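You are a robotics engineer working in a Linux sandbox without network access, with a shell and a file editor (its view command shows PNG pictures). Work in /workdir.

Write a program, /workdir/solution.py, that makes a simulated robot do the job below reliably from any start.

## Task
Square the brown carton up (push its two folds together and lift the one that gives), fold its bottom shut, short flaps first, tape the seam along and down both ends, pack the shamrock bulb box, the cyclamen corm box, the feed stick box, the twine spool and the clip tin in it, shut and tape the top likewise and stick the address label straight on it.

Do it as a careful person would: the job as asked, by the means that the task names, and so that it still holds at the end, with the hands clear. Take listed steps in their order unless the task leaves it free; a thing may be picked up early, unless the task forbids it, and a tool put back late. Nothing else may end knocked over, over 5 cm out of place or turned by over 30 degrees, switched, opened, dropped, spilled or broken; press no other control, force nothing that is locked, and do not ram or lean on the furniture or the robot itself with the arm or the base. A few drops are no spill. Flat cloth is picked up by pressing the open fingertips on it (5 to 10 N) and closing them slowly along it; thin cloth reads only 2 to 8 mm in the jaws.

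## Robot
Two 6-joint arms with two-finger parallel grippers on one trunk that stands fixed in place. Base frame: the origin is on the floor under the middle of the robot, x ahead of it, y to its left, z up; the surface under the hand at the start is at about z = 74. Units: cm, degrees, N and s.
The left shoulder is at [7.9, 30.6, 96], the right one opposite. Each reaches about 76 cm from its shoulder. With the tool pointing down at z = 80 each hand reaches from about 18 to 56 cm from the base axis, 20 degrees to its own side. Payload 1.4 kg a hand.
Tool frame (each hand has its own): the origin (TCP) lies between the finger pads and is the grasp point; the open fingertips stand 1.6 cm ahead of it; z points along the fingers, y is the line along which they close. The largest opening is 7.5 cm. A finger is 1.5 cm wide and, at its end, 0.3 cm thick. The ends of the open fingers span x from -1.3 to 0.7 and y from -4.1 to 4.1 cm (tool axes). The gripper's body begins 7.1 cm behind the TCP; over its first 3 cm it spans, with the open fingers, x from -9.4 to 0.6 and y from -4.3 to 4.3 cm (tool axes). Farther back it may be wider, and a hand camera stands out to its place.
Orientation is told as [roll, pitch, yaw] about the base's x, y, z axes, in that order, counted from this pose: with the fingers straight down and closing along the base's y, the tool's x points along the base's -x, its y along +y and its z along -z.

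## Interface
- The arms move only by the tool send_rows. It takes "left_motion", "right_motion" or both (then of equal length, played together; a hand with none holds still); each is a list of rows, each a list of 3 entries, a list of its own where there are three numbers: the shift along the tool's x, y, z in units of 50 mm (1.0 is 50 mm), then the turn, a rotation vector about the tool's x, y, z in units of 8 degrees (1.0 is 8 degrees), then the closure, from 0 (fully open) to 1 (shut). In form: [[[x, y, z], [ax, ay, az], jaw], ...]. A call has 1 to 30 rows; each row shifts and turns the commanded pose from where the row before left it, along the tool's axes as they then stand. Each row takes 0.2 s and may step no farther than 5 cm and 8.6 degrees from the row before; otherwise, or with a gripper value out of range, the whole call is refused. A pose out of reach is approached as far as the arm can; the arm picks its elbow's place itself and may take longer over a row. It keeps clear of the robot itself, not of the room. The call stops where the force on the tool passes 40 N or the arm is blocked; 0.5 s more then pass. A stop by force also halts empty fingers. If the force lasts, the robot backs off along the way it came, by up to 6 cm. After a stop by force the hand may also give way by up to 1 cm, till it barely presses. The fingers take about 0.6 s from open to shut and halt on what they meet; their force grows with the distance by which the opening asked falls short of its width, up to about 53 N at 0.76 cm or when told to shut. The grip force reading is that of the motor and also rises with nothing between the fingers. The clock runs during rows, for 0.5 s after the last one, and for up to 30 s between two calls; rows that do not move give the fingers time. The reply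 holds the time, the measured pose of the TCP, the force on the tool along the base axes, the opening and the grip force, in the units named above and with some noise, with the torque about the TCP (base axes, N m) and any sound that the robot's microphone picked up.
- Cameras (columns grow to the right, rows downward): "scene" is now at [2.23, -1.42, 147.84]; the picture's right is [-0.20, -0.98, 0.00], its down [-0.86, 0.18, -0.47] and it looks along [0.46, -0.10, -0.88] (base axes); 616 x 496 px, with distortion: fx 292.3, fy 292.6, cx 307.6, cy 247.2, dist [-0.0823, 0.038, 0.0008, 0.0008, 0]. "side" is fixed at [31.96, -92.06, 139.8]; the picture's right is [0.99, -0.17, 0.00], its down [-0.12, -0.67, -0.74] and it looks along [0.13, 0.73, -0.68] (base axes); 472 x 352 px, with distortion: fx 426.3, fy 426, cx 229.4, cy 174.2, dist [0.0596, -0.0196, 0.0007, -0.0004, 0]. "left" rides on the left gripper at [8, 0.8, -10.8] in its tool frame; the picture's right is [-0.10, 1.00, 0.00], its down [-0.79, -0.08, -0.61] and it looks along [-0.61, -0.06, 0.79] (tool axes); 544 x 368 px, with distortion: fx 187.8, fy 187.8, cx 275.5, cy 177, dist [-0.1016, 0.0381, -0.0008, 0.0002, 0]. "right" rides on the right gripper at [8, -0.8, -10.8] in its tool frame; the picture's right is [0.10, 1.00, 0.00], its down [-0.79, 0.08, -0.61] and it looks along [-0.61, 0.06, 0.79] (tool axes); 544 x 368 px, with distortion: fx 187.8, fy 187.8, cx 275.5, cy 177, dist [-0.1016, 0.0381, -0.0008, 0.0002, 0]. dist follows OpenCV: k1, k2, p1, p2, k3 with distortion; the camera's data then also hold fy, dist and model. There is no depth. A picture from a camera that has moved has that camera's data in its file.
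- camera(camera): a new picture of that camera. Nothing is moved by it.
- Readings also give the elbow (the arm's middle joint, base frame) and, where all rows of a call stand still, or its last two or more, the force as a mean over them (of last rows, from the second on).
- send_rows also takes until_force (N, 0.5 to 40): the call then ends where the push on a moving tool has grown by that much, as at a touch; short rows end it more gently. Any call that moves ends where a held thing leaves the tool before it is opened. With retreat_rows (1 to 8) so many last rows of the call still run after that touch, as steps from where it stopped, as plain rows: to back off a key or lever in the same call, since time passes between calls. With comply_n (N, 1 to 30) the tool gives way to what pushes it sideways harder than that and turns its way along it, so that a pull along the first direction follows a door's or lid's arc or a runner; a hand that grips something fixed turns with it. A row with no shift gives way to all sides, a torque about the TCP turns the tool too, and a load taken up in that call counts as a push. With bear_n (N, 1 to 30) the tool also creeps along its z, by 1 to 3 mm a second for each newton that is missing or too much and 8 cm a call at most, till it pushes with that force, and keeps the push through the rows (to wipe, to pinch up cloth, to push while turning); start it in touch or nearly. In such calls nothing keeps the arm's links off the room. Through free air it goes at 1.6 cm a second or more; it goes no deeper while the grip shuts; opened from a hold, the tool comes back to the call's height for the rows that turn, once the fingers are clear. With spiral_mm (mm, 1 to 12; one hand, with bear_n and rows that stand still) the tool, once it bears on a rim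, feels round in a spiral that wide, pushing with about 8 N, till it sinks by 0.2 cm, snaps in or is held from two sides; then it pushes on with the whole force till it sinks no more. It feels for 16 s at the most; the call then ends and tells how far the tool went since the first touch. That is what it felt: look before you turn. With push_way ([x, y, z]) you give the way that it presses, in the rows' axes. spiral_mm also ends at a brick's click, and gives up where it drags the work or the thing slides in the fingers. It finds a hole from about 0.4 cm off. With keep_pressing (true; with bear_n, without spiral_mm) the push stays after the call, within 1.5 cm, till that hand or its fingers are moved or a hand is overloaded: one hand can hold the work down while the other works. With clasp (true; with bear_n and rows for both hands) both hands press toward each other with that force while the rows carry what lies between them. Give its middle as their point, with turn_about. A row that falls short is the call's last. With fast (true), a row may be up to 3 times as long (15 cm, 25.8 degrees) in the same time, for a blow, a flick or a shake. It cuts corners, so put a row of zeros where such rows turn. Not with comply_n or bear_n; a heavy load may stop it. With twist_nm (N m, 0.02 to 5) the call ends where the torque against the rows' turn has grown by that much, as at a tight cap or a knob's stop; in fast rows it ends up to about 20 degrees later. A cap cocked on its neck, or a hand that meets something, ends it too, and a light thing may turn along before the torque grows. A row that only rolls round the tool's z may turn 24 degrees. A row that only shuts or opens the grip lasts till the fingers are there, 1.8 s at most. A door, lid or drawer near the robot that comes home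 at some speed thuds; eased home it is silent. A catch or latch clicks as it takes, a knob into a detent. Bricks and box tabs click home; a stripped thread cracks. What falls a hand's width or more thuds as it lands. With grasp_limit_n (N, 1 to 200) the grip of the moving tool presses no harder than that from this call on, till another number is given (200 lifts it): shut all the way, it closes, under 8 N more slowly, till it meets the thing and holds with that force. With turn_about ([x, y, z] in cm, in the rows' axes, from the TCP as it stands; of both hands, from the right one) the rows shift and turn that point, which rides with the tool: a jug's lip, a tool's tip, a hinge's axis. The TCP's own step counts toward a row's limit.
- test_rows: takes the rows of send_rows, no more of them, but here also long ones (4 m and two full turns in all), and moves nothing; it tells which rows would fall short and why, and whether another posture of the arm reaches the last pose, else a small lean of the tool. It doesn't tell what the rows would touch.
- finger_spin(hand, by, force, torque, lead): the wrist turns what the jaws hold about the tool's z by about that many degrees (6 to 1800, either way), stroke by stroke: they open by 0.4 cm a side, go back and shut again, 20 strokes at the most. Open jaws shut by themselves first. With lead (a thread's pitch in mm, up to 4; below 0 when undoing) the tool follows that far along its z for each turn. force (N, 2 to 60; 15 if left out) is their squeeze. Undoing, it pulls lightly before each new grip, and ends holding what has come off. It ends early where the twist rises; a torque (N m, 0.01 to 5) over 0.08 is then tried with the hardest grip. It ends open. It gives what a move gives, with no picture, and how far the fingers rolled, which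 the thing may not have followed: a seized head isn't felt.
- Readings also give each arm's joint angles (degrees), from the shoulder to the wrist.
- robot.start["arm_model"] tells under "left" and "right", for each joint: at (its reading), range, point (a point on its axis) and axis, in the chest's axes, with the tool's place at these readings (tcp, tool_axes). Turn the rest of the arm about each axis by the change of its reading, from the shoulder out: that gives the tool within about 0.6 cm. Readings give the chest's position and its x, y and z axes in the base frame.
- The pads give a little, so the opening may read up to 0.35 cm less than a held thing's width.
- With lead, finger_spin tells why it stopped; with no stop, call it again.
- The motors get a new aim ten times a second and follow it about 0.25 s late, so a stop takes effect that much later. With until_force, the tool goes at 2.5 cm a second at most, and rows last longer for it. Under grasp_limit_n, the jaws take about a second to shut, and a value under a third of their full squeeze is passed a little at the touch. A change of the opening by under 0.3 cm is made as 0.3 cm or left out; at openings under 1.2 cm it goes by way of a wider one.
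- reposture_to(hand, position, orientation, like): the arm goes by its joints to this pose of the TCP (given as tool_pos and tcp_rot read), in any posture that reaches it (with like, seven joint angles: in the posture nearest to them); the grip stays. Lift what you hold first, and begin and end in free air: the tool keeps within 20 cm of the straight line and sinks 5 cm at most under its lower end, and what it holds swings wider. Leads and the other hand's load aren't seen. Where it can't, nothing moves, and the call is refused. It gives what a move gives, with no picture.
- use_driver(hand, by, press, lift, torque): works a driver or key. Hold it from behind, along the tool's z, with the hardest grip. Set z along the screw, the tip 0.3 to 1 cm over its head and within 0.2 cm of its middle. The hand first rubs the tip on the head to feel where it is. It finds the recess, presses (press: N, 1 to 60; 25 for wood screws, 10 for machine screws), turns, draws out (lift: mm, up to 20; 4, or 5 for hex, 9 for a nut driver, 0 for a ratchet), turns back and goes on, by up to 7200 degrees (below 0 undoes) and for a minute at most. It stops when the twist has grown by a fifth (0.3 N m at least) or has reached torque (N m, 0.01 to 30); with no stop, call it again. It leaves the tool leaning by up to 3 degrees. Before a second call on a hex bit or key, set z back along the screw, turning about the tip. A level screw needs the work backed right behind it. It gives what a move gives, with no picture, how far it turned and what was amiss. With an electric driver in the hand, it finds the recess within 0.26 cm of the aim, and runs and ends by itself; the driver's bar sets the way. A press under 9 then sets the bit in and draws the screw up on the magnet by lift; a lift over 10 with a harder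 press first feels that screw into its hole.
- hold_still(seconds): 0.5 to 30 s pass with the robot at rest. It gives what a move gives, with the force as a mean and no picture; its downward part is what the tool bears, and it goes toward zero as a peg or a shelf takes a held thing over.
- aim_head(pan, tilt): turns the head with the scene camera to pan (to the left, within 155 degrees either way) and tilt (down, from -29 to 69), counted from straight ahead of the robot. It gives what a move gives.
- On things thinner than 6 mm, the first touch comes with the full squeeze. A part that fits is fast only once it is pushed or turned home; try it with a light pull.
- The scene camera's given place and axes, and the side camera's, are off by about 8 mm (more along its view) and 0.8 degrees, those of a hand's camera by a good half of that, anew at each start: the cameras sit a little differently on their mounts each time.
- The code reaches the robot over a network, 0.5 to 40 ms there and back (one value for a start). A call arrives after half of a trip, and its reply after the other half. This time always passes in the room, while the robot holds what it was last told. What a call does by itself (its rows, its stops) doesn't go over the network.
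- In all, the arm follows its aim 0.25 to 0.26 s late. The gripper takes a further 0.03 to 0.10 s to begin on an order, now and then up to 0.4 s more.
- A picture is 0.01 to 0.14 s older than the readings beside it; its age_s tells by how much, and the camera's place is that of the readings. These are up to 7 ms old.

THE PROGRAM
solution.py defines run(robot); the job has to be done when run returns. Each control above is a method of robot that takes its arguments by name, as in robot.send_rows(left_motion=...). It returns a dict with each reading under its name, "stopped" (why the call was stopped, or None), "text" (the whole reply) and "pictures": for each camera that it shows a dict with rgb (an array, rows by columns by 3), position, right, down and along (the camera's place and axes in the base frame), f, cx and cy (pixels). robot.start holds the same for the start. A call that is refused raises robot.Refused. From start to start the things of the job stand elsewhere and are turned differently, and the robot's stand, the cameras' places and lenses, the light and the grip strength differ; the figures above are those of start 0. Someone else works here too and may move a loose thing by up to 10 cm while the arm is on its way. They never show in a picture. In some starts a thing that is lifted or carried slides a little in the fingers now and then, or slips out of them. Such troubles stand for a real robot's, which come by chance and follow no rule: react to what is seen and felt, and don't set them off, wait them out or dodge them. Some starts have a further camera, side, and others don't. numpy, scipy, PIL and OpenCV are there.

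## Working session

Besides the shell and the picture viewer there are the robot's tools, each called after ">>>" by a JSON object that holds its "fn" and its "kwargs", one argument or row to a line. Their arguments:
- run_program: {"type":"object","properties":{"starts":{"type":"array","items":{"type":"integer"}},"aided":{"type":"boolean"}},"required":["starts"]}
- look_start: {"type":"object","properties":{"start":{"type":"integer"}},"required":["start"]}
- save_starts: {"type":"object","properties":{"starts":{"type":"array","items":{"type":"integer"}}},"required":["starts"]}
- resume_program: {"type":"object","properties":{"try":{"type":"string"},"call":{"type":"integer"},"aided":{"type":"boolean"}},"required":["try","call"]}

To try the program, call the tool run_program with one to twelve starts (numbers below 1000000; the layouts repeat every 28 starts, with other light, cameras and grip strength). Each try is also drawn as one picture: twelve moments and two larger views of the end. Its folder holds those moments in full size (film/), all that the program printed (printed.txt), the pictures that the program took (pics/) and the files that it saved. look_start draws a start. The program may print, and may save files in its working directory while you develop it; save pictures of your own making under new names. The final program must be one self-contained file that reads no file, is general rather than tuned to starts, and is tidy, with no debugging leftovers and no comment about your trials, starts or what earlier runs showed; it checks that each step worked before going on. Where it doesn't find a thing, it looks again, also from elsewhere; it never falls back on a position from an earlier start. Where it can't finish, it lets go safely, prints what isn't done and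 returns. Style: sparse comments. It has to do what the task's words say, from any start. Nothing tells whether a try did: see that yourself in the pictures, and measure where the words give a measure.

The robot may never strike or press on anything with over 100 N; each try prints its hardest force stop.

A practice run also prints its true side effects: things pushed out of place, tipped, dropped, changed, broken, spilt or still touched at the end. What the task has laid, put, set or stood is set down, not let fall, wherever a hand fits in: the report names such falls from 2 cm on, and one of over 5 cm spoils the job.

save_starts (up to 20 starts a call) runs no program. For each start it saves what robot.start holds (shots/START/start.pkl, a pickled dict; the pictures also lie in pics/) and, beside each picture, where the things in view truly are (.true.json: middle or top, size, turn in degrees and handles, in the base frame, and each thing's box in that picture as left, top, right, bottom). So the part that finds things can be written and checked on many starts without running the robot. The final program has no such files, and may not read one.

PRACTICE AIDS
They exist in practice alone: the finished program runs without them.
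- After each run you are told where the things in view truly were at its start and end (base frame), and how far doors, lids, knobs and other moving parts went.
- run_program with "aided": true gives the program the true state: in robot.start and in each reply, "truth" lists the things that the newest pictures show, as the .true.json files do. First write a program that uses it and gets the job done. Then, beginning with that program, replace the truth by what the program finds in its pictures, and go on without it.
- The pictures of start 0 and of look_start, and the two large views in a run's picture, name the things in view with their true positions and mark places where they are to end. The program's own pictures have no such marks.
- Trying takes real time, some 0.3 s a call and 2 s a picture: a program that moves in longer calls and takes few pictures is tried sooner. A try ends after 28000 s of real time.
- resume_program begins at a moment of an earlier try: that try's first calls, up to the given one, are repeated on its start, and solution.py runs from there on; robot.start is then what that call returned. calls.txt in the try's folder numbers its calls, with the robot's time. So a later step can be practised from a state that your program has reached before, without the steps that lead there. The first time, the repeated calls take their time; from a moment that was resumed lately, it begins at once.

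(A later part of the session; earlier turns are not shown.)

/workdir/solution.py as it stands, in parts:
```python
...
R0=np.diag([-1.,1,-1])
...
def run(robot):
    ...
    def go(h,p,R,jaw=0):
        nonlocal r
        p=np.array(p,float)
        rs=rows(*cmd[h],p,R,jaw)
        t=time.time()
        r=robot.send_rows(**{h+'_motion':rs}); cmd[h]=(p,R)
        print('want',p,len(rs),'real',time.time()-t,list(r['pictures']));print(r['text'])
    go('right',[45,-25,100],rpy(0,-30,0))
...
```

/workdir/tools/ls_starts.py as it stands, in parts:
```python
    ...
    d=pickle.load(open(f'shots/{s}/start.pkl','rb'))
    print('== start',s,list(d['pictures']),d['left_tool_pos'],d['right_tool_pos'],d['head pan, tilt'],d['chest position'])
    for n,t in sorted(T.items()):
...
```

```bash
mkdir -p /workdir/src && cd /workdir && cat > src/a_kin.py <<'E'
import numpy as np
import cv2
from scipy.optimize import least_squares
from scipy.spatial.transform import Rotation

HANDS = ("left", "right")
X, Y, Z = np.eye(3)
DOWN = np.diag([-1.0, 1.0, -1.0])


def vec(*a):
    return np.array(a, float)


def unit(v):
    v = np.asarray(v, float)
    return v / np.linalg.norm(v)


def turn(axis, degrees):
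    return Rotation.from_rotvec(unit(axis) * np.radians(degrees)).as_matrix()


def rpy(roll, pitch, yaw):
    return Rotation.from_euler("xyz", [roll, pitch, yaw], degrees=True).as_matrix() @ DOWN


def to_rpy(R):
    return Rotation.from_matrix(R @ DOWN).as_euler("xyz", degrees=True)


def rotvec(R):
    return np.degrees(Rotation.from_matrix(R).as_rotvec())


def from_rotvec(v):
    return Rotation.from_rotvec(np.radians(v)).as_matrix()


def aim(z, x):
    """Tool axes with the fingers along z and the camera's side toward x."""
    z = unit(z)
    x = unit(np.asarray(x, float) - z * np.dot(x, z))
    return np.column_stack([x, np.cross(z, x), z])


def wrap(a, period=360.0):
    return (a + period / 2) % period - period / 2


# Arm: base yaw, three parallel pitch joints, a side bend and a roll.
UPPER, FORE, FORE_BEND, WRIST, HAND, HAND_SIDE = 26.4, 25.22, 13.76, 7.4, 16.65, 4.42
LIMITS = np.array([[-148, 173], [-88, 118], [2, 175], [-88, 88], [-88, 88], [-118, 118]], float)


def shoulder(hand):
    return vec(6, 30 if hand == "left" else -30, 96)


def solve_arm(hand, p, R):
    """Joint angles, their least margin to a limit (degrees) and the elbow and wrist places."""
    w = p - R @ vec(HAND_SIDE, 0, HAND) - shoulder(hand)
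    q1 = np.arctan2(w[1], w[0])
    u, n = vec(np.cos(q1), np.sin(q1), 0), vec(-np.sin(q1), np.cos(q1), 0)
    z = R[:, 2]
    pitch = np.arctan2(z @ u, z[2]) % (2 * np.pi)
    q5 = np.arcsin(np.clip(z @ n, -1, 1))
    x0 = u * np.cos(pitch) - Z * np.sin(pitch)
    q6 = np.arctan2(R[:, 0] @ np.cross(z, x0), R[:, 0] @ x0)
    r, h = w @ u - WRIST * np.sin(pitch) - 2.0, w[2] - WRIST * np.cos(pitch)
    d = np.hypot(r, h)
    c = (d * d - UPPER**2 - FORE**2) / (2 * UPPER * FORE)
    bend = np.arccos(np.clip(c, -1, 1))
    q2 = np.arctan2(r, h) - np.arctan2(FORE * np.sin(bend), UPPER + FORE * np.cos(bend))
    q = np.degrees([q1, q2, bend, 0, q5, q6])
    q[2] += FORE_BEND
    q[3] = wrap(np.degrees(pitch) - q[1] - q[2])
    low, high = q - LIMITS[:, 0], LIMITS[:, 1] - q
    low[0] = high[0] = 140 - abs(q[0])
    low[2] = np.degrees(bend) - 10 if c < 1 else -10 - 100 * (c - 1)
    elbow = shoulder(hand) + u * (2 + UPPER * np.sin(q2)) + Z * UPPER * np.cos(q2)
    return q, min(low.min(), high.min()), elbow, shoulder(hand) + u * (r + 2) + Z * h


def margin(hand, p, R):
    return solve_arm(hand, np.asarray(p, float), R)[1]
E
cat > /tmp/t.py <<'E'
import re,sys
exec(open('/workdir/src/a_kin.py').read())
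np.set_printoptions(precision=1,suppress=True)
txt=open('/workdir/runs/003_start0/printed.txt').read()
for h in HANDS:
  P=re.findall(h+r'_tool_pos: (\[.*?\])',txt);R=re.findall(h+r'_tcp_rot: (\[.*?\])',txt);Q=re.findall(h+r'_joint angles: (\[.*?\])',txt);E=re.findall(h+r'_elbow: (\[.*?\])',txt)
  for p,r,q,e in list(zip(P,R,Q,E))[:(1 if h=='left' else 10)]:
    s=solve_arm(h,np.array(eval(p)),rpy(*eval(r)))
    print(s[0],round(s[1],1),q,s[2],e)
E
python3 /tmp/t.py
```

```text
[ 18.4   6.3 103.3  70.6   1.1  18.3] 17.4 [-18.4, 6.3, 0.0, 103.4, 70.6, 91.2, -18.2] [ 10.7  31.5 122.2] [10.71, 31.49, 122.2]
[ 8.7  8.5 93.2 48.9 -3.9  7.3] 39.1 [8.7, 8.4, 0.0, 93.4, 48.8, 93.9, 7.3] [ 11.9 -29.1 122.1] [11.81, -29.11, 122.09]
[ 7.4 19.4 96.9 19.1 -4.9  5.3] 68.9 [7.4, 19.4, 0.0, 97.0, 19.0, 94.8, 5.3] [ 16.7 -28.6 120.9] [16.71, -28.6, 120.92]
[-17.1  43.3  45.2  84.4   1.3 -16.9] 3.6 [-17.0, 43.1, 0.0, 45.6, 84.2, 88.7, -17.0] [ 25.2 -35.9 115.2] [25.2, -35.9, 115.31]
[-17.2  44.   44.2  84.3   1.3 -17.1] 3.7 [-17.2, 43.8, 0.0, 44.5, 84.1, 88.7, -17.1] [ 25.4 -36.  115. ] [25.4, -36.01, 115.11]
[-22.8  11.7 111.   30.7  10.4 -20.4] 57.3 [-22.8, 11.7, 0.0, 111.0, 30.6, 79.6, -20.4] [ 12.8 -32.9 121.8] [12.8, -32.9, 121.8]
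[-17.    9.1 122.   21.5   8.   44.7] 53.0 [-17.0, 9.1, 0.0, 122.0, 21.5, 81.9, 44.7] [ 11.9 -31.8 122.1] [11.88, -31.82, 122.09]
[-13.2 -11.7 102.6  61.4   6.2 -11.5] 26.6 [-13.2, -11.7, 0.0, 102.7, 61.3, 83.7, -11.5] [  2.7 -29.2 121.8] [2.69, -29.2, 121.81]
[-110.4  -18.5  129.8   79.    26.9  -68. ] 9.0 [-110.4, -18.6, 0.0, 129.9, 79.0, 63.1, -68.0] [  8.2 -24.  121. ] [8.2, -24.0, 121.01]
[-110.4  -18.5  129.8   79.    26.9  -68. ] 9.0 [-110.4, -18.5, 0.0, 129.9, 79.0, 63.1, -68.0] [  8.2 -24.  121. ] [8.2, -24.0, 121.01]
[-110.4  -18.5  129.8   79.    26.9  -68. ] 9.0 [-110.4, -18.5, 0.0, 129.9, 79.0, 63.1, -68.0] [  8.2 -24.  121. ] [8.2, -24.0, 121.01]
```

```bash
cd /workdir && cat > src/b_rig.py <<'E'


class Failed(Exception):
    pass


class Camera:
    def __init__(self, data):
        self.rgb = np.ascontiguousarray(data["rgb"])
        self.pos = np.array(data["position"], float)
        axes = np.column_stack([data["right"], data["down"], data["along"]])
        self.R = Rotation.from_matrix(axes).as_matrix()
        self.K = np.array([[data["f"], 0, data["cx"]], [0, data.get("fy", data["f"]), data["cy"]], [0, 0, 1]])
        self.dist = np.array(data.get("dist", np.zeros(5)), float)

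    def project(self, points):
        c = (np.asarray(points, float) - self.pos) @ self.R
        depth = np.maximum(c[..., 2], 1e-3)
        x, y = np.clip(c[..., 0] / depth, -4, 4), np.clip(c[..., 1] / depth, -4, 4)
        k1, k2, p1, p2, k3 = self.dist
        r2 = x * x + y * y
        k = 1 + r2 * (k1 + r2 * (k2 + r2 * k3))
        u = x * k + 2 * p1 * x * y + p2 * (r2 + 2 * x * x)
        v = y * k + p1 * (r2 + 2 * y * y) + 2 * p2 * x * y
        return np.stack([u * self.K[0, 0] + self.K[0, 2], v * self.K[1, 1] + self.K[1, 2]], -1)

    def rays(self, pixels):
        px = np.asarray(pixels, float)
        stop = (cv2.TERM_CRITERIA_COUNT, 20, 0)
        xy = cv2.undistortPointsIter(px.reshape(-1, 1, 2), self.K, self.dist, None, None, stop).reshape(px.shape)
        return np.concatenate([xy, np.ones(px.shape[:-1] + (1,))], -1) @ self.R.T

    def on_plane(self, pixels, point, normal=Z):
        if np.ndim(point) == 0:
            point = Z * point
        d = self.rays(pixels)
        return self.pos + d * (((point - self.pos) @ normal) / (d @ normal))[..., None]


class Rig:
    """Keeps the commanded poses and turns way points into rows."""

    def __init__(self, robot):
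        self.robot = robot
        self.last = robot.start
        self.cmd = {h: self.pose(h) for h in HANDS}
        self.jaw = {h: 0.0 if self.opening(h) > 7.3 else 1.0 for h in HANDS}

    def pose(self, hand):
        return np.array(self.last[hand + "_tool_pos"], float), rpy(*self.last[hand + "_tcp_rot"])

    def pos(self, hand):
        return self.pose(hand)[0]

    def opening(self, hand):
        return self.last[hand + "_opening"]

    def force(self, hand):
        return np.array(self.last.get(hand + "_mean force", self.last[hand + "_ft_force"]), float)

    def look(self, name):
        self.last = self.robot.camera(camera=name)
        return Camera(self.last["pictures"][name])

    def wait(self, seconds):
        self.last = self.robot.hold_still(seconds=seconds)

    def head(self, pan, tilt):
        self.last = self.robot.aim_head(pan=float(pan), tilt=float(tilt))

    def follow(self, paths, step=3.0, spin=7.0, **options):
        """paths: for each hand a list of (position, axes, jaw), where None keeps the value before."""
        now = {h: (*self.cmd[h], self.jaw[h]) for h in paths}
        tracks = {h: [] for h in paths}
        for i in range(max(map(len, paths.values()))):
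            goal, count = {}, 1
            for h, path in paths.items():
                given = tuple(path[i]) + (None, None) if i < len(path) else (None,) * 3
                goal[h] = [now[h][k] if given[k] is None else given[k] for k in range(3)]
                far = np.linalg.norm(goal[h][0] - now[h][0]) / step
                round_ = np.linalg.norm(rotvec(now[h][1].T @ goal[h][1])) / spin
                count = max(count, int(np.ceil(max(far, round_) - 1e-6)))
            for h in paths:
                (p0, R0, _), (p1, R1, jaw) = now[h], goal[h]
                twist = rotvec(R0.T @ R1)
                for s in np.arange(1, count + 1) / count:
                    tracks[h].append((p0 + (p1 - p0) * s, R0 @ from_rotvec(twist * s), jaw))
                now[h] = goal[h]
        total = len(next(iter(tracks.values())))
        chunk = int(np.ceil(total / np.ceil(total / 30)))
        for i in range(0, total, chunk):
            if not self.send({h: t[i:i + chunk] for h, t in tracks.items()}, options):
                return False
        return True

    def send(self, tracks, options):
        motions = {}
        for h, track in tracks.items():
            p, R = self.cmd[h]
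            rows = []
            for p1, R1, jaw in track:
                rows.append([(R.T @ (p1 - p) / 5).tolist(), (rotvec(R.T @ R1) / 8).tolist(), float(jaw)])
                p, R = p1, R1
            motions[h + "_motion"] = rows
        self.last = self.robot.send_rows(**motions, **options)
        cut = bool(self.last["stopped"]) or "out of reach" in self.last["text"]
        for h, track in tracks.items():
            self.jaw[h] = track[-1][2]
            self.cmd[h] = self.pose(h) if cut or "bear_n" in options or "comply_n" in options else track[-1][:2]
        return not cut

    def move(self, hand, p=None, R=None, jaw=None, **options):
        return self.follow({hand: [(p, R, jaw)]}, **options)

    def reposture(self, hand, p, R):
        self.last = self.robot.reposture_to(hand=hand, position=list(map(float, p)), orientation=to_rpy(R).tolist())
        self.cmd[hand] = (p, R)
E
cat > tools/dbg.py <<'E'

# ---- debugging helpers (development only)
import time as _time
np.set_printoptions(precision=2, suppress=True, linewidth=200)
_SKIP = ("_tool_pos","_tcp_rot","_ft_force","_torque","_opening","_gripper_force","_joint angles","_elbow","chest ","head pan","clock","joints allow","mean force")
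def extra(r):
    return " | ".join(l for l in r["text"].split("\n") if not any(s in l for s in _SKIP))
def show(rig, tag, hands=HANDS):
    r = rig.last
    for h in hands:
        p, R = rig.pose(h)
        print(f"[{r['clock']:.1f}] {tag} {h[0]} p{p} e{p-rig.cmd[h][0]} rpy{to_rpy(R).round(0)} er{rotvec(R@rig.cmd[h][1].T).round(1)} F{rig.force(h).round(1)} T{np.array(r[h+'_torque'])} o{rig.opening(h)} g{r[h+'_gripper_force']}")
    e = extra(r)
    if e or r["stopped"]: print("     >>", r["stopped"], e[:400])
def truth(rig, key="carton", full=False):
    out=[]
    for t in rig.last.get("truth", []):
        if key in t["name"]:
            n=t["name"].replace("brown carton","C")
            if full: print("   ", t)
            elif "now" in t: out.append(f"{n.replace(' bottom flap','-B').replace(' top flap','-T')}={t['now']:.0f}")
            else: out.append(f"{n}@{t.get('centre',t.get('top'))} y{t.get('yaw')} t{t.get('tilt')}")
    if out: print("     T:", "; ".join(out))
E
cat > tools/mk.sh <<'E'
#!/bin/bash
# usage: mk.sh experiment.py  -> solution.py = src/* + dbg + experiment
cd /workdir
cat src/*.py tools/dbg.py "$@" > solution.py
python3 -m py_compile solution.py
E
chmod +x tools/mk.sh
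cat > tools/mont.py <<'E'
import sys,glob
from PIL import Image, ImageDraw
# mont.py out cols scale [crop=l,t,r,b] files...
out,cols,scale=sys.argv[1],int(sys.argv[2]),float(sys.argv[3]); fs=sys.argv[4:]; crop=None
ims=[]
for f in fs:
    if f.startswith('crop='):
        crop=tuple(map(int,f[5:].split(','))) if f[5:] else None; continue
    im=Image.open(f).convert('RGB')
    if crop: im=im.crop(crop)
    im=im.resize((int(im.width*scale),int(im.height*scale)),Image.LANCZOS)
    ImageDraw.Draw(im).text((3,3),f.split('/')[-1][:-4],fill=(255,255,0)); ims.append(im)
w=max(i.width for i in ims);h=max(i.height for i in ims)
W=Image.new('RGB',(w*min(cols,len(ims)),h*((len(ims)+cols-1)//cols)))
for k,i in enumerate(ims): W.paste(i,((k%cols)*w,(k//cols)*h))
W.save(out)
E
mkdir -p exp; cat > exp/e1.py <<'E'
def run(robot):
    rig=Rig(robot)
    h='right'
    def go(p,R,pic=False,jaw=None):
        print('margin',margin(h,p,R))
        rig.move(h,vec(*p),R,jaw); show(rig,'go',[h])
        if pic: rig.look(h)
    go((55,-25,95),rpy(0,-45,0),True)
    go((58,-30,88),rpy(0,-55,0),True)
    go((42,-45,90),rpy(0,0,0),True)
    go((40,-60,88),rpy(0,0,-20),True)
    go((50,-58,85),rpy(0,-20,-20),True)
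    go((40,-50,80),rpy(0,-30,-70),True)
    go((30,-60,90),rpy(0,0,-45))
    go((15,-60,95),rpy(0,0,-65))
    rig.head(-30,50); rig.look('scene')
    for i in range(6):
        go((15+i,-60,95),rpy(0,0,-65))
    for i in range(3):
        rig.move(h); show(rig,'still',[h])
    for i in range(6):
        go((20,-60+0.2*i,95),rpy(0,0,-65))
E
tools/mk.sh exp/e1.py
```

```text
(no output)
```

>>> {"fn": "run_program", "kwargs": {
  "starts": [0]
}}

```text
start 0: the program ran to its end; ended at 27 s after 31 calls; force stops 0; side effects: none; picture: runs/004_start0/film.png
truly, at the start (base frame, cm): brown carton middle [42.2, -27.3, 74.2], turned -89.0 degrees; shamrock bulb box middle [46.5, 17.8, 76.0], turned -52.0 degrees; brown carton inside top [37.8, -27.4, 82.8], turned -89.0 degrees; cyclamen corm box middle [48.0, -6.2, 76.0], turned 93.0 degrees; feed stick box middle [40.2, 1.1, 75.2], turned 100.0 degrees; twine spool middle [35.6, -8.7, 75.9], turned -150.0 degrees; clip tin middle [49.7, 4.9, 75.5], turned -59.0 degrees; address label middle [63.3, -5.1, 81.5], turned -101.0 degrees; brown carton left bottom flap middle [33.2, -24.0, 74.9], turned to 0.0 degrees (shut 90.0, open 0.0); brown carton front bottom flap middle [32.8, -27.5, 74.2], turned to 0.0 degrees (shut 90.0, open 0.0); brown carton left wall middle [42.1, -23.8, 74.9], turned to 2.0 degrees (shut 90.0, open 0.0); brown carton back bottom flap middle [33.1, -44.5, 75.2], turned to 0.0 degrees (shut 90.0, open 0.0); brown carton left top flap middle [51.1, -23.7, 74.9], turned to 0.0 degrees (shut 90.0, open 0.0); spider plantlet middle [49.9, 53.3, 79.8], turned 90.0 degrees; brown carton front top flap middle [51.6, -27.2, 74.2], turned to 0.0 degrees (shut 90.0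, open 0.0); brown carton back wall middle [42.5, -44.3, 75.2], turned to 178.0 degrees (shut 90.0, open 0.0)
truly, at the end (base frame, cm): brown carton middle [42.2, -27.3, 74.2], turned -89.0 degrees; shamrock bulb box middle [46.5, 17.8, 76.0], turned -52.0 degrees; brown carton inside top [37.8, -27.4, 82.8], turned -89.0 degrees; cyclamen corm box middle [48.0, -6.2, 76.0], turned 93.0 degrees; feed stick box middle [40.2, 1.1, 75.2], turned 100.0 degrees; twine spool middle [35.6, -8.7, 75.9], turned -150.0 degrees; clip tin middle [49.7, 4.9, 75.5], turned -59.0 degrees; address label middle [63.3, -5.1, 81.5], turned -101.0 degrees; brown carton right bottom flap middle [33.6, -48.0, 74.5], turned to -0.0 degrees (shut 90.0, open 0.0); brown carton back bottom flap middle [33.1, -44.5, 75.2], turned to 0.0 degrees (shut 90.0, open 0.0); brown carton right wall middle [42.6, -47.9, 74.5], turned to 2.0 degrees (shut 90.0, open 0.0); brown carton back wall middle [42.5, -44.3, 75.2], turned to 178.0 degrees (shut 90.0, open 0.0); blue vial middle [51.5, 64.0, 78.1], turned 90.0 degrees; brown carton right top flap middle [51.6, -47.7, 74.5], turned to -0.0 degrees (shut 90.0, open 0.0); brown carton front bottom flap middle [32.8, -27.5, 74.2], turned to 0.0 degrees (shut 90.0, open 0.0); cuttings block middle [60.5, 53.5, 76.1], turned -90.0 degrees
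truly, parts that move: brown carton left bottom flap turns from 90 (shut) to 0 (open) degrees: 0 at the start, 0 to 0 on the way, 0 at the end; brown carton front bottom flap turns from 90 (shut) to 0 (open) degrees: 0 at the start, 0 to 0 on the way, 0 at the end; brown carton left wall turns from 90 (shut) to 0 (open) degrees: 2 at the start, 2 to 2 on the way, 2 at the end; brown carton back bottom flap turns from 90 (shut) to 0 (open) degrees: 0 at the start, 0 to 0 on the way, 0 at the end; brown carton left top flap turns from 90 (shut) to 0 (open) degrees: 0 at the start, 0 to 0 on the way, 0 at the end; brown carton front top flap turns from 90 (shut) to 0 (open) degrees: 0 at the start, 0 to 0 on the way, 0 at the end; brown carton back wall turns from 90 (shut) to 0 (open) degrees: 178 at the start, 178 to 178 on the way, 178 at the end; brown carton back top flap turns from 90 (shut) to 0 (open) degrees: 0 at the start, 0 to 0 on the way, 0 at the end
.05 0.09 0.01] o7.5 g0.1
margin 16.139339521160196
[16.8] go r p[ 15.06 -60.07  94.76] e[ 0.06 -0.07 -0.24] rpy[ -0.   0. -65.] er[0.  0.1 0.2] F[ 0.6 -0.5 -0.2] T[-0.03  0.04  0.02] o7.5 g0.0
margin 15.893373322742974
[17.5] go r p[ 15.89 -59.98  94.95] e[-0.11  0.02 -0.05] rpy[ -0.  -0. -65.] er[-0.2  0.   0.2] F[-2.1  2.8 -1.9] T[-0.04 -0.01  0.06] o7.5 g0.1
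margin 15.617090509423974
[18.3] go r p[ 16.88 -60.1   94.98] e[-0.12 -0.1  -0.02] rpy[ -0.  -0. -65.] er[-0.5 -0.1  0.2] F[-0.7  2.  -0.9] T[ 0.    0.02 -0.02] o7.5 g0.0
margin 15.308310439812004
[19.0] go r p[ 18.   -60.08  94.87] e[ 0.   -0.08 -0.13] rpy[ -0.  -0. -65.] er[-0.5 -0.1  0.2] F[-0.3  2.7 -1.2] T[-0.03  0.01  0.  ] o7.5 g0.1
margin 14.964647475079488
[19.8] go r p[ 18.95 -60.05  94.94] e[-0.05 -0.05 -0.06] rpy[ -0.  -0. -65.] er[-0.5 -0.1  0.3] F[ 0.   1.5 -0.3] T[-0.01  0.    0.01] o7.5 g0.1
margin 14.583485005334154
[20.5] go r p[ 19.91 -59.96  94.93] e[-0.09  0.04 -0.07] rpy[ -0.  -0. -65.] er[-0.5 -0.2  0.3] F[-1.2  1.2 -0.2] T[-0.03  0.   -0.01] o7.5 g0.0
[21.2] still r p[ 19.9  -59.98  94.93] e[-0.1   0.02 -0.07] rpy[ -0.  -0. -65.] er[-0.5 -0.2  0.3] F[-0.7  1.1 -0.6] T[-0.03  0.    0.02] o7.5 g0.0
[22.0] still r p[ 19.9  -59.99  94.93] e[-0.1   0.01 -0.07] rpy[ -0.  -0. -65.] er[-0.5 -0.2  0.3] F[-0.6  1.2 -0.6] T[0.   0.   0.02] o7.5 g0.0
[22.7] still r p[ 19.91 -59.99  94.93] e[-0.09  0.01 -0.07] rpy[ -0.  -0. -65.] er[-0.5 -0.2  0.3] F[-0.4  1.1 -0.2] T[ 0.01 -0.01 -0.01] o7.5 g0.0
margin 14.583485005334154
[23.5] go r p[ 19.91 -59.99  94.93] e[-0.09  0.01 -0.07] rpy[ -0.  -0. -65.] er[-0.5 -0.2  0.3] F[-0.8  1.  -0.8] T[ 0.02 -0.03  0.02] o7.5 g0.0
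margin 14.753411506409634
[24.2] go r p[ 19.96 -59.9   94.98] e[-0.04 -0.1  -0.02] rpy[ -0.  -0. -65.] er[-0.5 -0.2  0.3] F[ 0.6 -1.6  1.1] T[-0.02  0.01  0.01] o7.5 g0.1
margin 14.919615257291582
[25.0] go r p[ 19.99 -59.77  94.82] e[-0.01 -0.17 -0.18] rpy[ -0.  -0. -65.] er[-0.3 -0.1  0.3] F[ 1.1 -4.8  1.7] T[0.07 0.02 0.02] o7.5 g0.0
margin 15.082154500596403
[25.7] go r p[ 19.89 -59.5   94.72] e[-0.11 -0.1  -0.28] rpy[ -0.   0. -65.] er[0.2 0.1 0.3] F[ 0.2 -0.9 -0.1] T[ 0.   -0.01  0.04] o7.5 g0.0
margin 15.241084752673856
[26.5] go r p[ 19.92 -59.28  94.78] e[-0.08 -0.08 -0.22] rpy[ -0.   0. -65.] er[0.2 0.1 0.3] F[ 0.6 -1.   0.6] T[ 0.02 -0.01  0.04] o7.5 g0.2
margin 15.396458962240501
[27.2] go r p[ 19.85 -59.    94.74] e[-0.15  0.   -0.26] rpy[  0.   0. -65.] er[0.4 0.2 0.2] F[ 0.  -2.3 -0.3] T[0.   0.02 0.04] o7.5 g0.1
```

```bash
cd /workdir; head -20 runs/004_start0/printed.txt; ls runs/004_start0/pics | grep png; python3 tools/mont.py v/a.png 2 1.7 $(ls runs/004_start0/pics/*right.png | tail -6)
```

```text
margin 69.62623165723869
[2.3] go r p[ 55.05 -24.69  95.28] e[0.05 0.31 0.28] rpy[  0. -45.  -0.] er[ 0.4 -0.   0.2] F[-3.3 -0.2  0.1] T[ 0.01 -0.01  0.03] o7.5 g0.1
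margin 64.06791644718109
[3.7] go r p[ 58.05 -29.68  88.49] e[0.05 0.32 0.49] rpy[ -0. -55.   0.] er[-0.2 -0.1 -0.3] F[-0.5  0.6  1.2] T[-0.01  0.03 -0.09] o7.5 g0.1
margin 18.36833612916888
[5.8] go r p[ 42.15 -44.76  90.13] e[0.15 0.24 0.13] rpy[ 0. -0. -0.] er[ 0.1 -0.4 -0.1] F[-4.4  1.8 -1. ] T[ 0.01 -0.06 -0.03] o7.5 g0.0
margin 7.241708859823461
[7.6] go r p[ 40.14 -59.87  87.96] e[ 0.14  0.13 -0.04] rpy[  0.  -0. -20.] er[-0.1 -0.4  0.4] F[-6.6  6.4 -2.2] T[-0.07  0.   -0.07] o7.5 g0.0
margin 33.145591296266424
[9.0] go r p[ 49.81 -58.    84.68] e[-0.19  0.   -0.32] rpy[ -0. -19. -20.] er[0.1 0.6 0.1] F[ 6.9 -4.9 -0.3] T[-0.03  0.11  0.01] o7.5 g0.0
margin 58.20643824795445
[11.2] go r p[ 39.91 -49.93  79.66] e[-0.09  0.07 -0.34] rpy[ -0. -29. -70.] er[0.6 0.3 0.5] F[ 1.7 -1.9 -1.6] T[0.03 0.03 0.05] o7.5 g0.0
margin 18.84273507324258
[13.0] go r p[ 29.87 -59.95  89.89] e[-0.13  0.05 -0.11] rpy[ -0.  -0. -45.] er[-0.5 -0.1 -0.1] F[ 1.5 -2.1  0. ] T[-0.05 -0.01 -0.04] o7.5 g0.0
margin 16.139339521160196
[14.7] go r p[ 15.1  -60.17  94.79] e[ 0.1  -0.17 -0.21] rpy[  0.  -0. -65.] er[-0.1 -0.   0.2] F[ 2.5 -4.8  1.3] T[0.05 0.09 0.01] o7.5 g0.1
margin 16.139339521160196
[16.8] go r p[ 15.06 -60.07  94.76] e[ 0.06 -0.07 -0.24] rpy[ -0.   0. -65.] er[0.  0.1 0.2] F[ 0.6 -0.5 -0.2] T[-0.03  0.04  0.02] o7.5 g0.0
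margin 15.893373322742974
[17.5] go r p[ 15.89 -59.98  94.95] e[-0.11  0.02 -0.05] rpy[ -0.  -0. -65.] er[-0.2  0.   0.2] F[-2.1  2.8 -1.9] T[-0.04 -0.01  0.06] o7.5 g0.1
000_left.png
000_right.png
000_scene.png
000_side.png
002_right.png
004_right.png
007_right.png
009_right.png
011_right.png
014_right.png
018_scene.png
```

View /workdir/v/a.png

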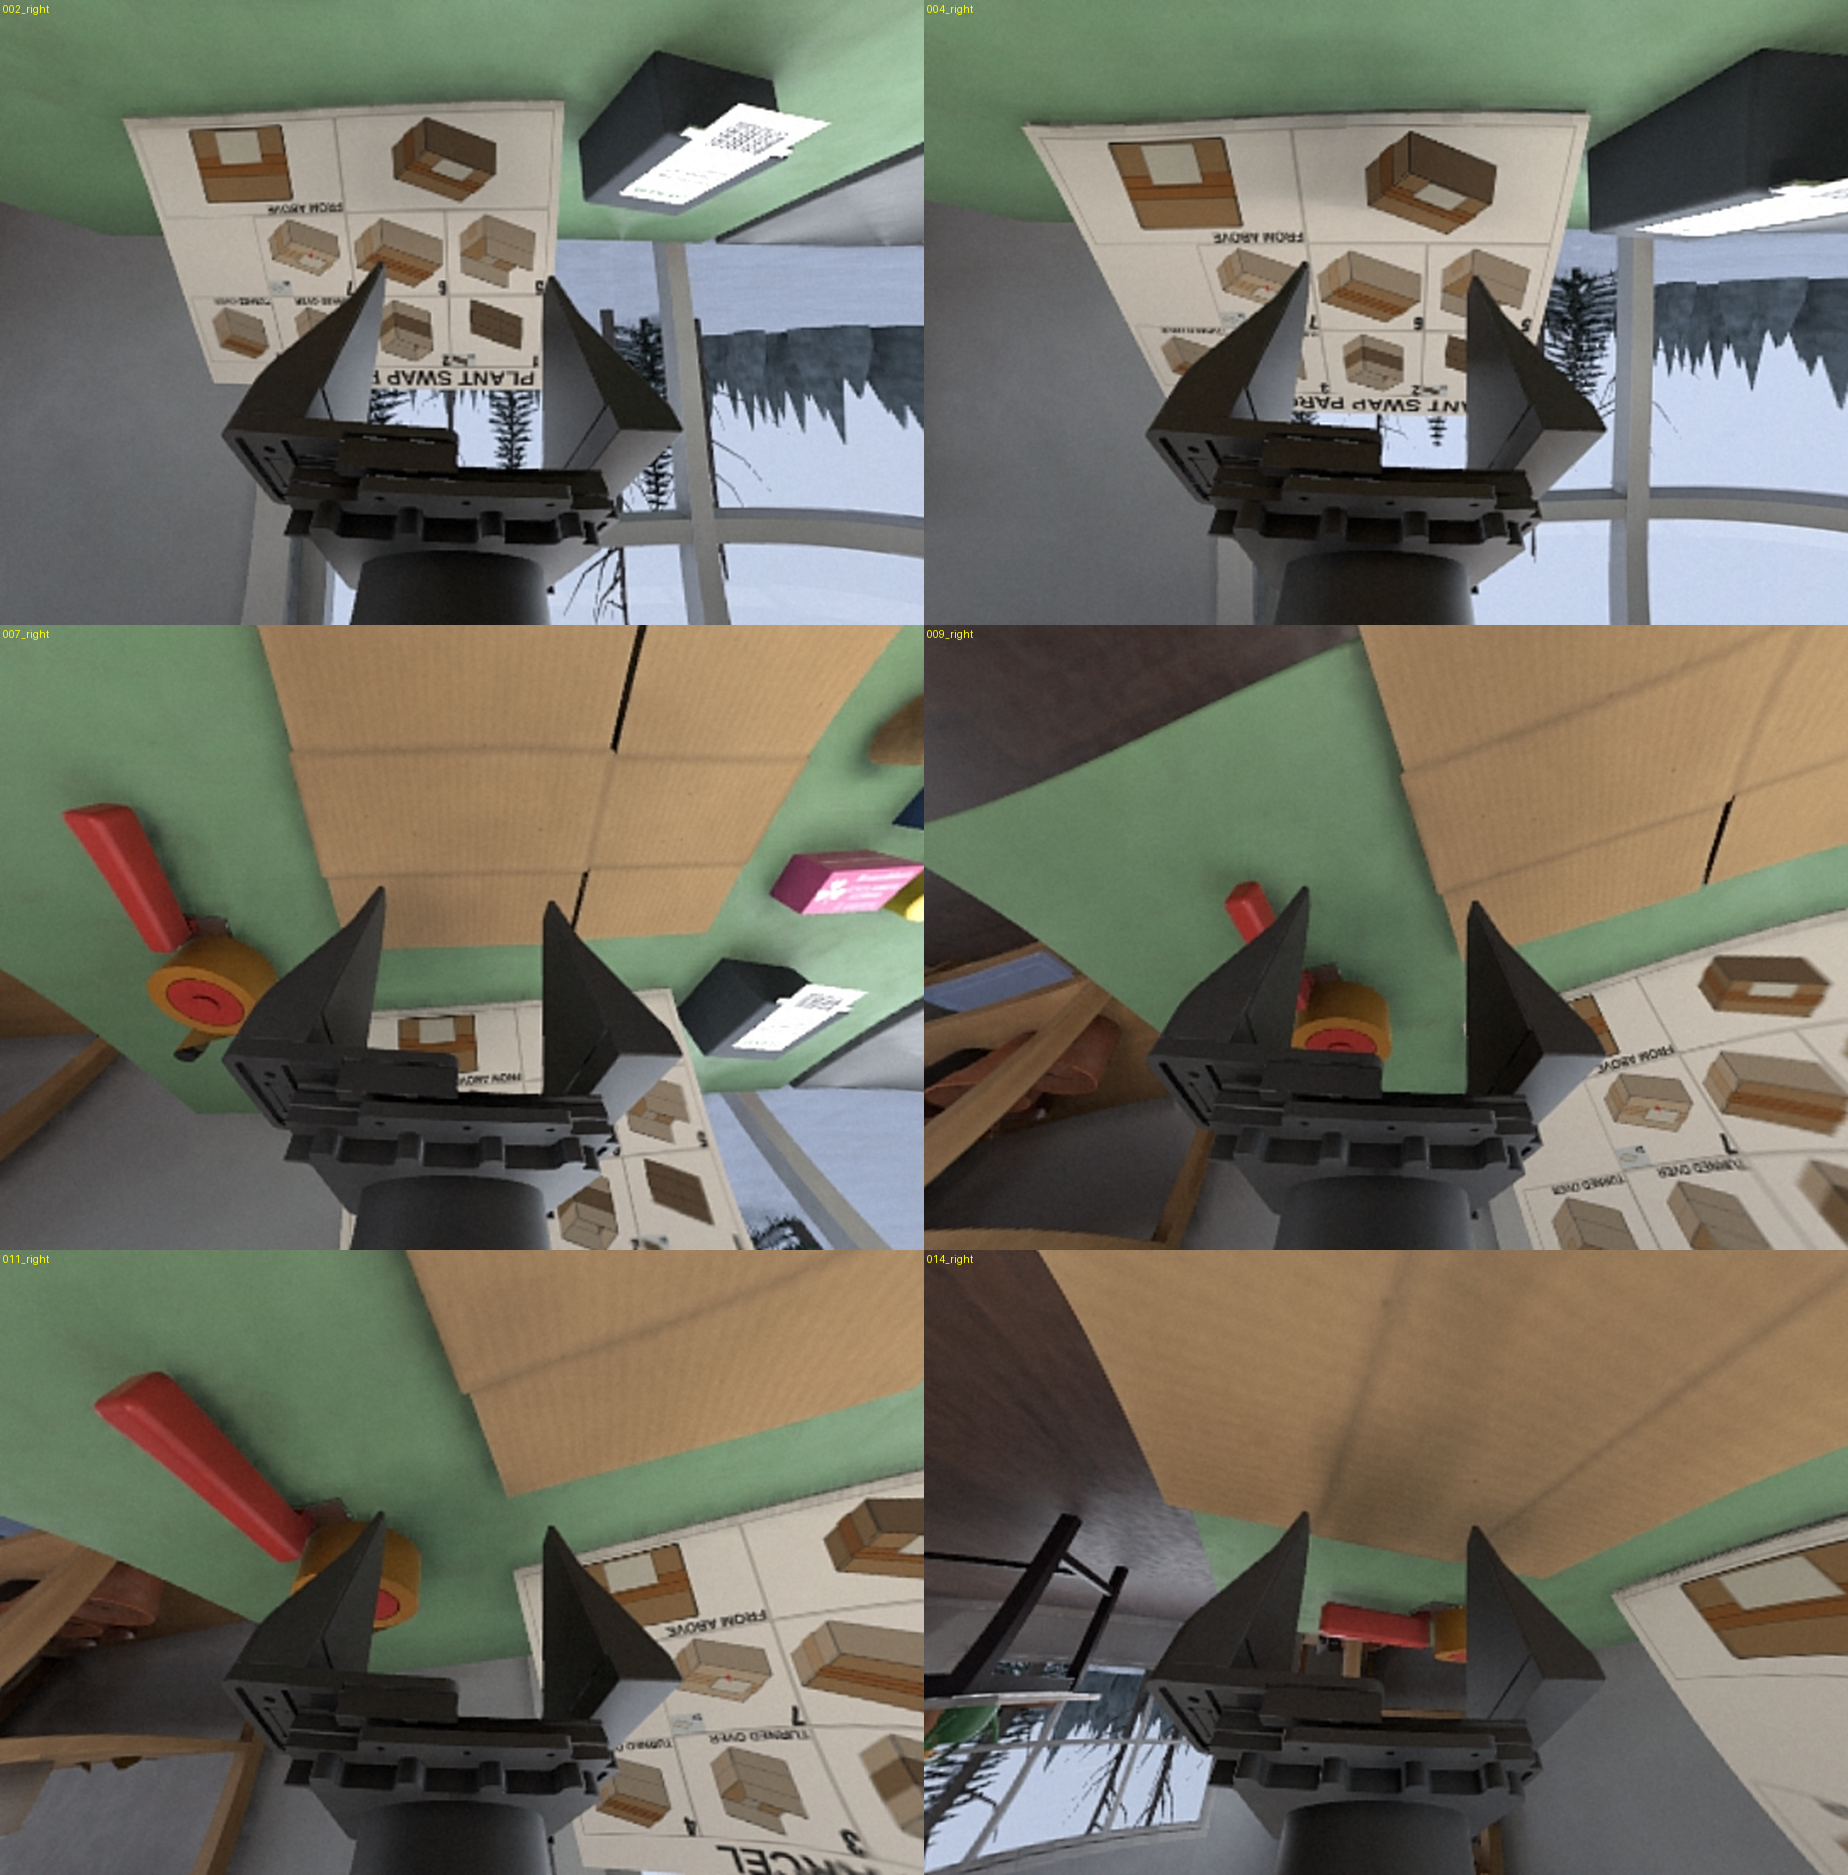

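```bash
cd /workdir; python3 - <<'E'
from PIL import Image
import numpy as np,glob
import cv2
ims=[]
def gun(f):
    a=np.array(Image.open(f).convert('RGB')); hsv=cv2.cvtColor(a,cv2.COLOR_RGB2HSV)
    m=((hsv[...,0]<5)|(hsv[...,0]>175))&(hsv[...,1]>150)&(hsv[...,2]>90)
    m=cv2.morphologyEx(m.astype(np.uint8),cv2.MORPH_OPEN,np.ones((3,3)))
    ys,xs=np.nonzero(m)
    return m.sum(),(xs.mean() if len(xs) else 0),(ys.mean() if len(xs) else 0)
L=[]
for f in glob.glob('shots/*/pics/000_side.png')+glob.glob('shots/*/pics/000_right.png'):
    L.append((gun(f),f))
L.sort(reverse=True)
W=Image.new('RGB',(1800,1200))
for i,((n,x,y),f) in enumerate(L[:6]):
    print(f,n,x,y)
    W.paste(Image.open(f).crop((int(x-75),int(y-75),int(x+75),int(y+75))).resize((600,600),Image.LANCZOS),((i%3)*600,(i//3)*600))
W.save('v/a.png')
E
python3 tools/mont.py v/b.png 2 4 crop=200,100,440,300 runs/004_start0/pics/018_scene.png crop=0,80,240,280 runs/004_start0/pics/007_right.png
```

```text
shots/9/pics/000_right.png 3357 48.30443848674412 126.46887101578791
shots/22/pics/000_right.png 2626 50.05597867479056 115.0940594059406
shots/4/pics/000_right.png 2556 43.20305164319249 151.3356807511737
shots/1/pics/000_right.png 2431 57.060468942821885 157.10695187165774
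shots/11/pics/000_right.png 2217 58.96617050067659 142.03788903924223
shots/5/pics/000_right.png 2106 45.85232668566002 178.9031339031339
```

View /workdir/v/a.png

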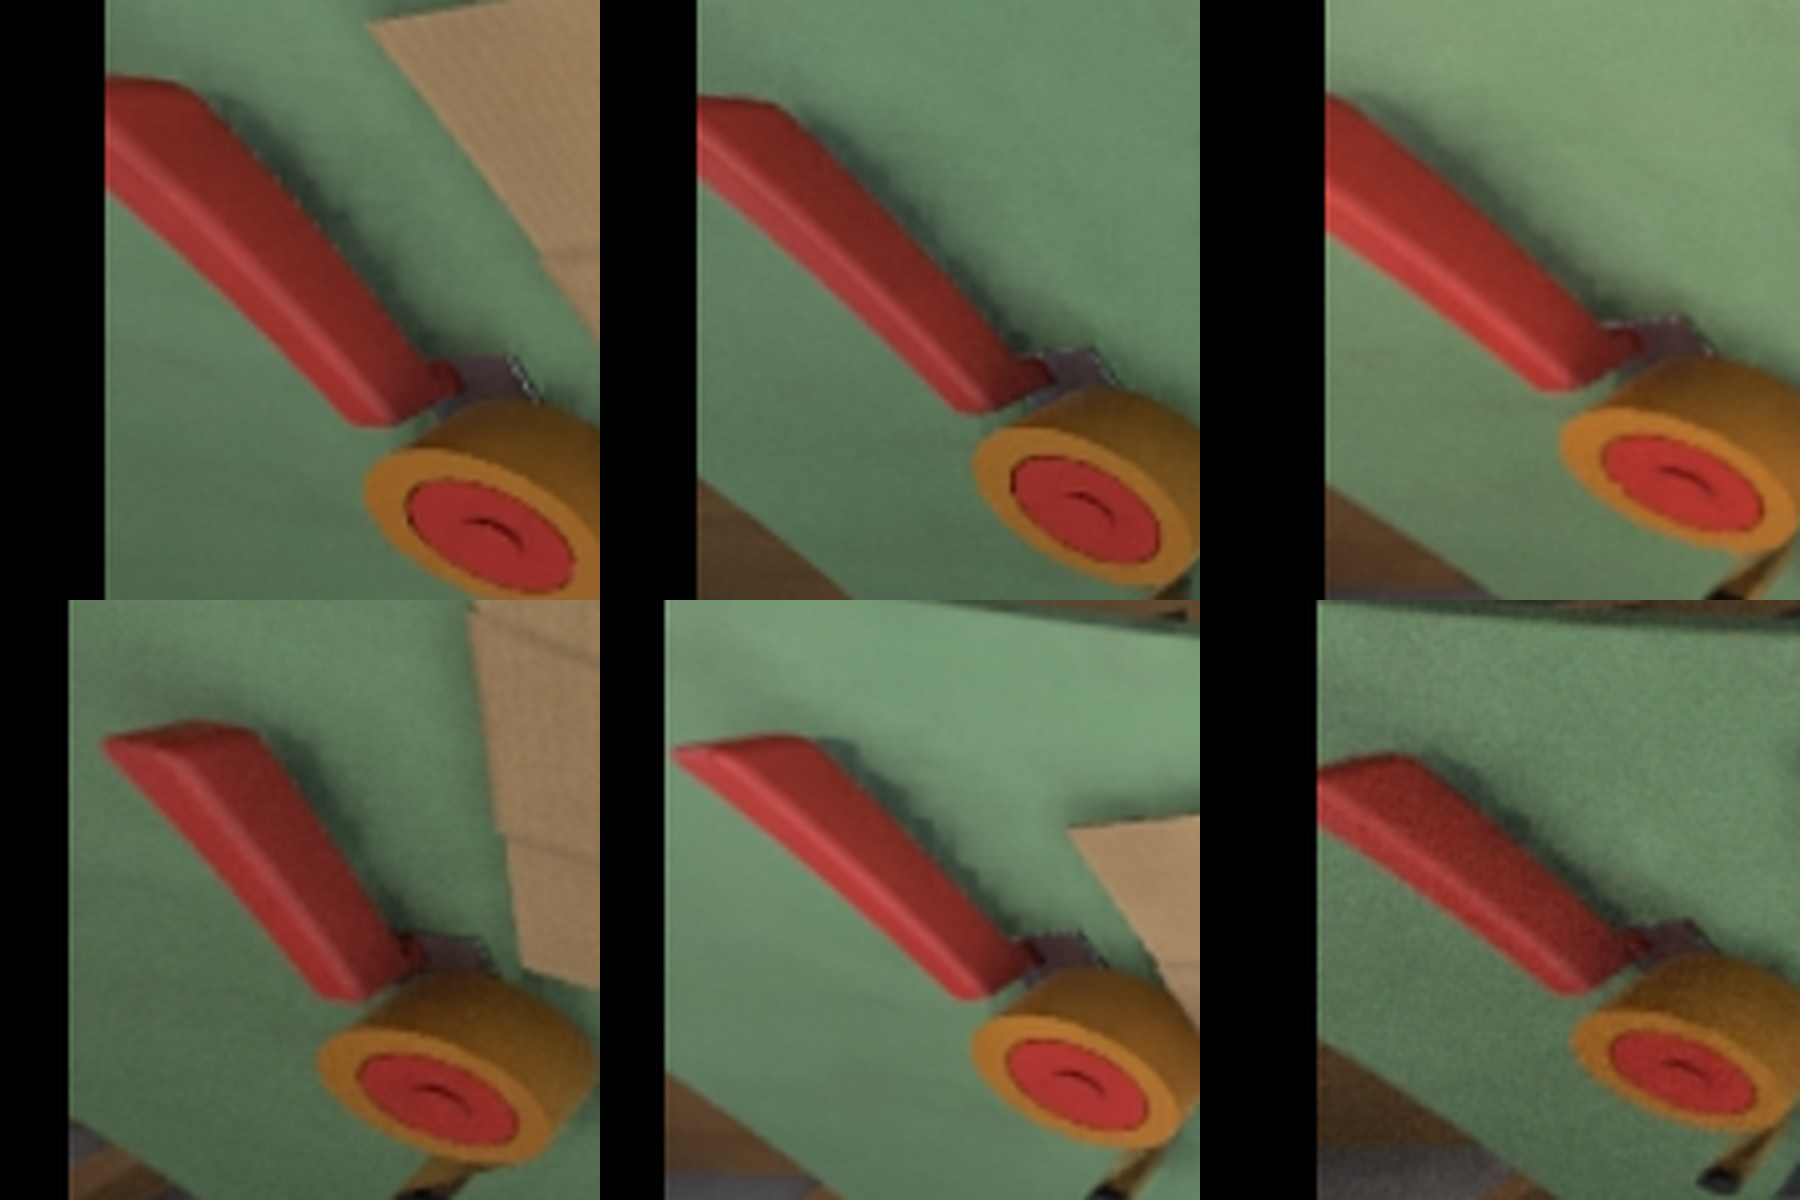

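View /workdir/v/b.png

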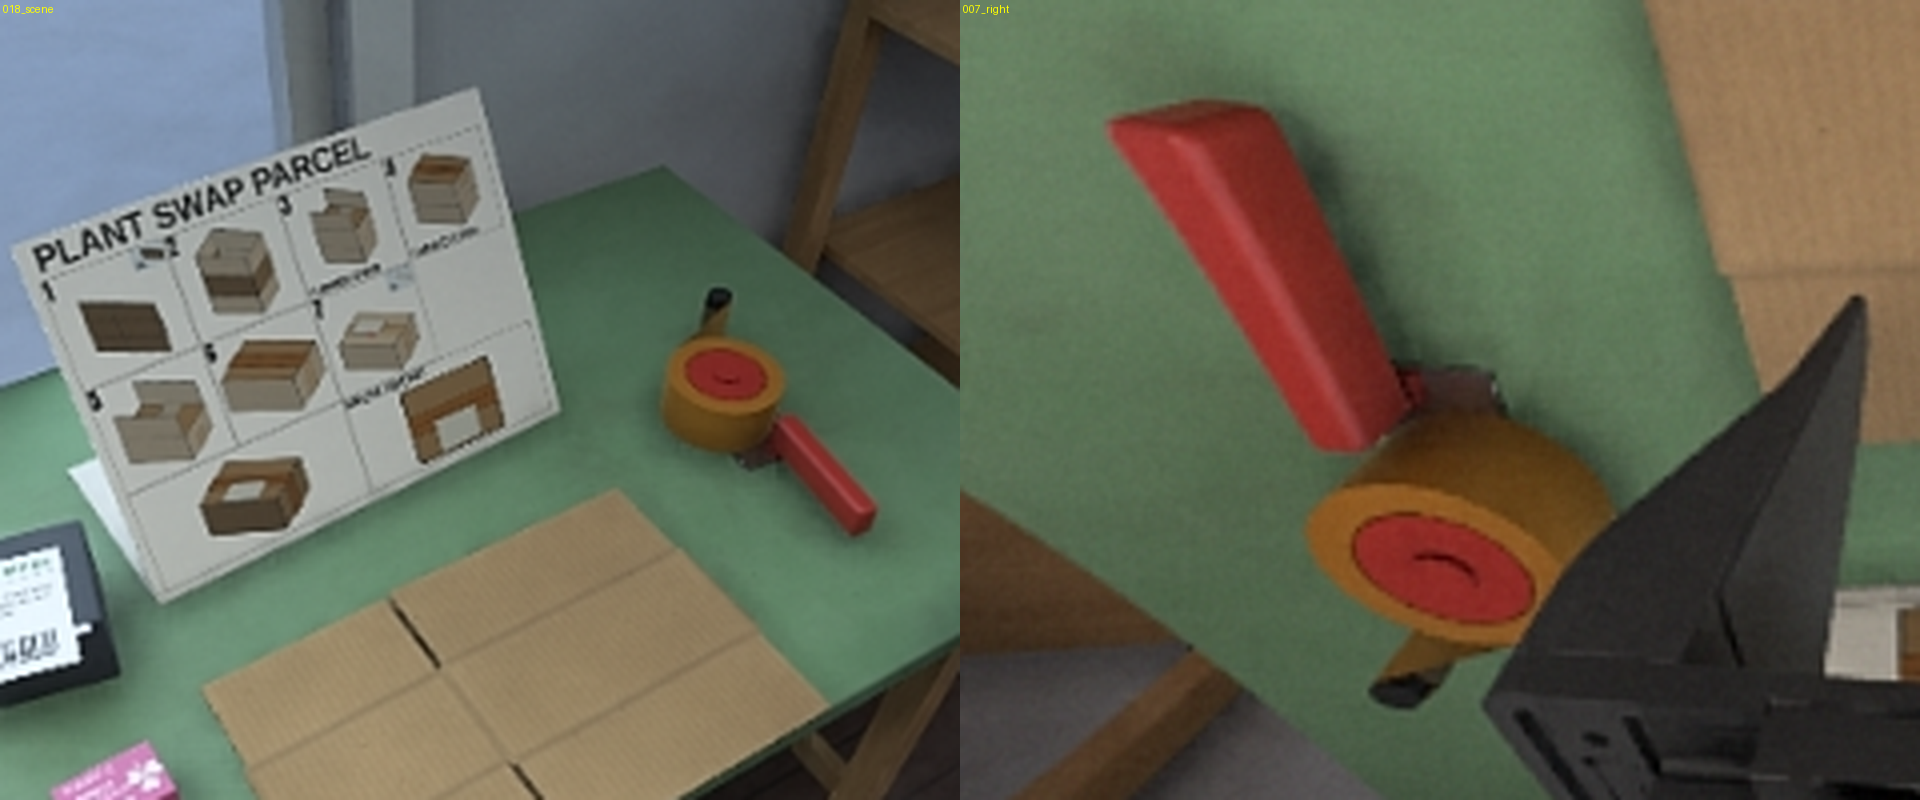

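```bash
cd /workdir; cat > tools/vis.py <<'E'
import json,sys,glob,pickle
import numpy as np, cv2
from PIL import Image, ImageDraw
for _f in sorted(glob.glob('/workdir/src/*.py')): exec(open(_f).read())
np.set_printoptions(precision=2,suppress=True,linewidth=200)
def load(f):
    d=json.load(open(f[:-4]+'.json')); d['rgb']=np.array(Image.open(f).convert('RGB')); return Camera(d)
def tri(obs):
    A=np.zeros((3,3));b=np.zeros(3)
    for c,px in obs:
        d=unit(c.rays(np.array(px,float))); M=np.eye(3)-np.outer(d,d); A+=M;b+=M@c.pos
    p=np.linalg.solve(A,b)
    return p,[np.round(c.project(p)-px,1) for c,px in obs]
def ortho(c,o,ex,ey,w,h,res=0.1):
    u,v=np.meshgrid(np.arange(0,w,res),np.arange(0,h,res))
    px=c.project(o+u[...,None]*ex+v[...,None]*ey).astype(np.float32)
    return cv2.remap(c.rgb,px[...,0],px[...,1],cv2.INTER_CUBIC)
E
cat > /tmp/t.py <<'E'
exec(open('/workdir/tools/vis.py').read())
s=load('runs/004_start0/pics/018_scene.png');r=load('runs/004_start0/pics/007_right.png')
S=lambda x,y:(s,(200+x/4-.5,100+y/4-.5));R=lambda x,y:(r,((x-960)/4-.5,80+y/4-.5))
print('hub',tri([S(727,374),R(1443,566)]))
print('roller',tri([S(719,296),R(1400,692)]))
print('handle far',tri([S(788,420),R(1345,445)]))
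print('handle near',tri([S(868,512),R(1150,128)]))
print('plate',tri([S(748,468),R(1493,370)]))
print('table corner',s.on_plane(S(663,167)[1],74.), 'poster',s.on_plane(S(560,410)[1],74.),s.on_plane(S(163,602)[1],74.))
E
python3 /tmp/t.py
```

```text
hub (array([ 59.89, -68.1 ,  82.66]), [array([ 0.8, -0.3]), array([2.2, 0.1])])
roller (array([ 68.12, -73.25,  83.96]), [array([-0.,  0.]), array([-0.1,  0. ])])
handle far (array([ 50.83, -66.14,  84.97]), [array([-0.2, -0. ]), array([-0.5, -0.2])])
handle near (array([ 41.5 , -67.07,  82.85]), [array([-0.2, -2. ]), array([ 3.6, -5.8])])
plate (array([ 51.05, -63.68,  80.63]), [array([ 1.1, -0.4]), array([3.2, 0.3])])
table corner [102.47 -94.98  74.  ] poster [ 71.19 -58.26  74.  ] [ 67.84 -15.82  74.  ]
```

```bash
cd /workdir; cat > exp/e2.py <<'E'
def run(robot):
    rig=Rig(robot)
    h='right'
    def go(p,R,pic=False,jaw=None):
        m=margin(h,p,R)
        rig.move(h,vec(*p),R,jaw); show(rig,f'go m{m:.0f}',[h])
        if pic: rig.look(h)
    go((45,-55,95),rpy(0,-20,-30),True,1)
    go((55,-60,92),rpy(0,-35,-10),True)
    go((45,-75,90),rpy(0,-35,-70),True)
    go((55,-70,88),rpy(0,-40,-40),True)
    go((60,-60,85),rpy(-20,-40,0),True)
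    go((45,-70,83),rpy(0,-25,-50),True)
    go((35,-72,81),rpy(0,-15,-70),True)
E
tools/mk.sh exp/e2.py; cat >> tools/dbg.py <<'E'
import builtins as _b
_log = open("log.txt", "w")
def print(*a, **k):
    _b.print(*a, **k, file=_log); _log.flush()
E
tools/mk.sh exp/e2.py
```

```text
(no output)
```

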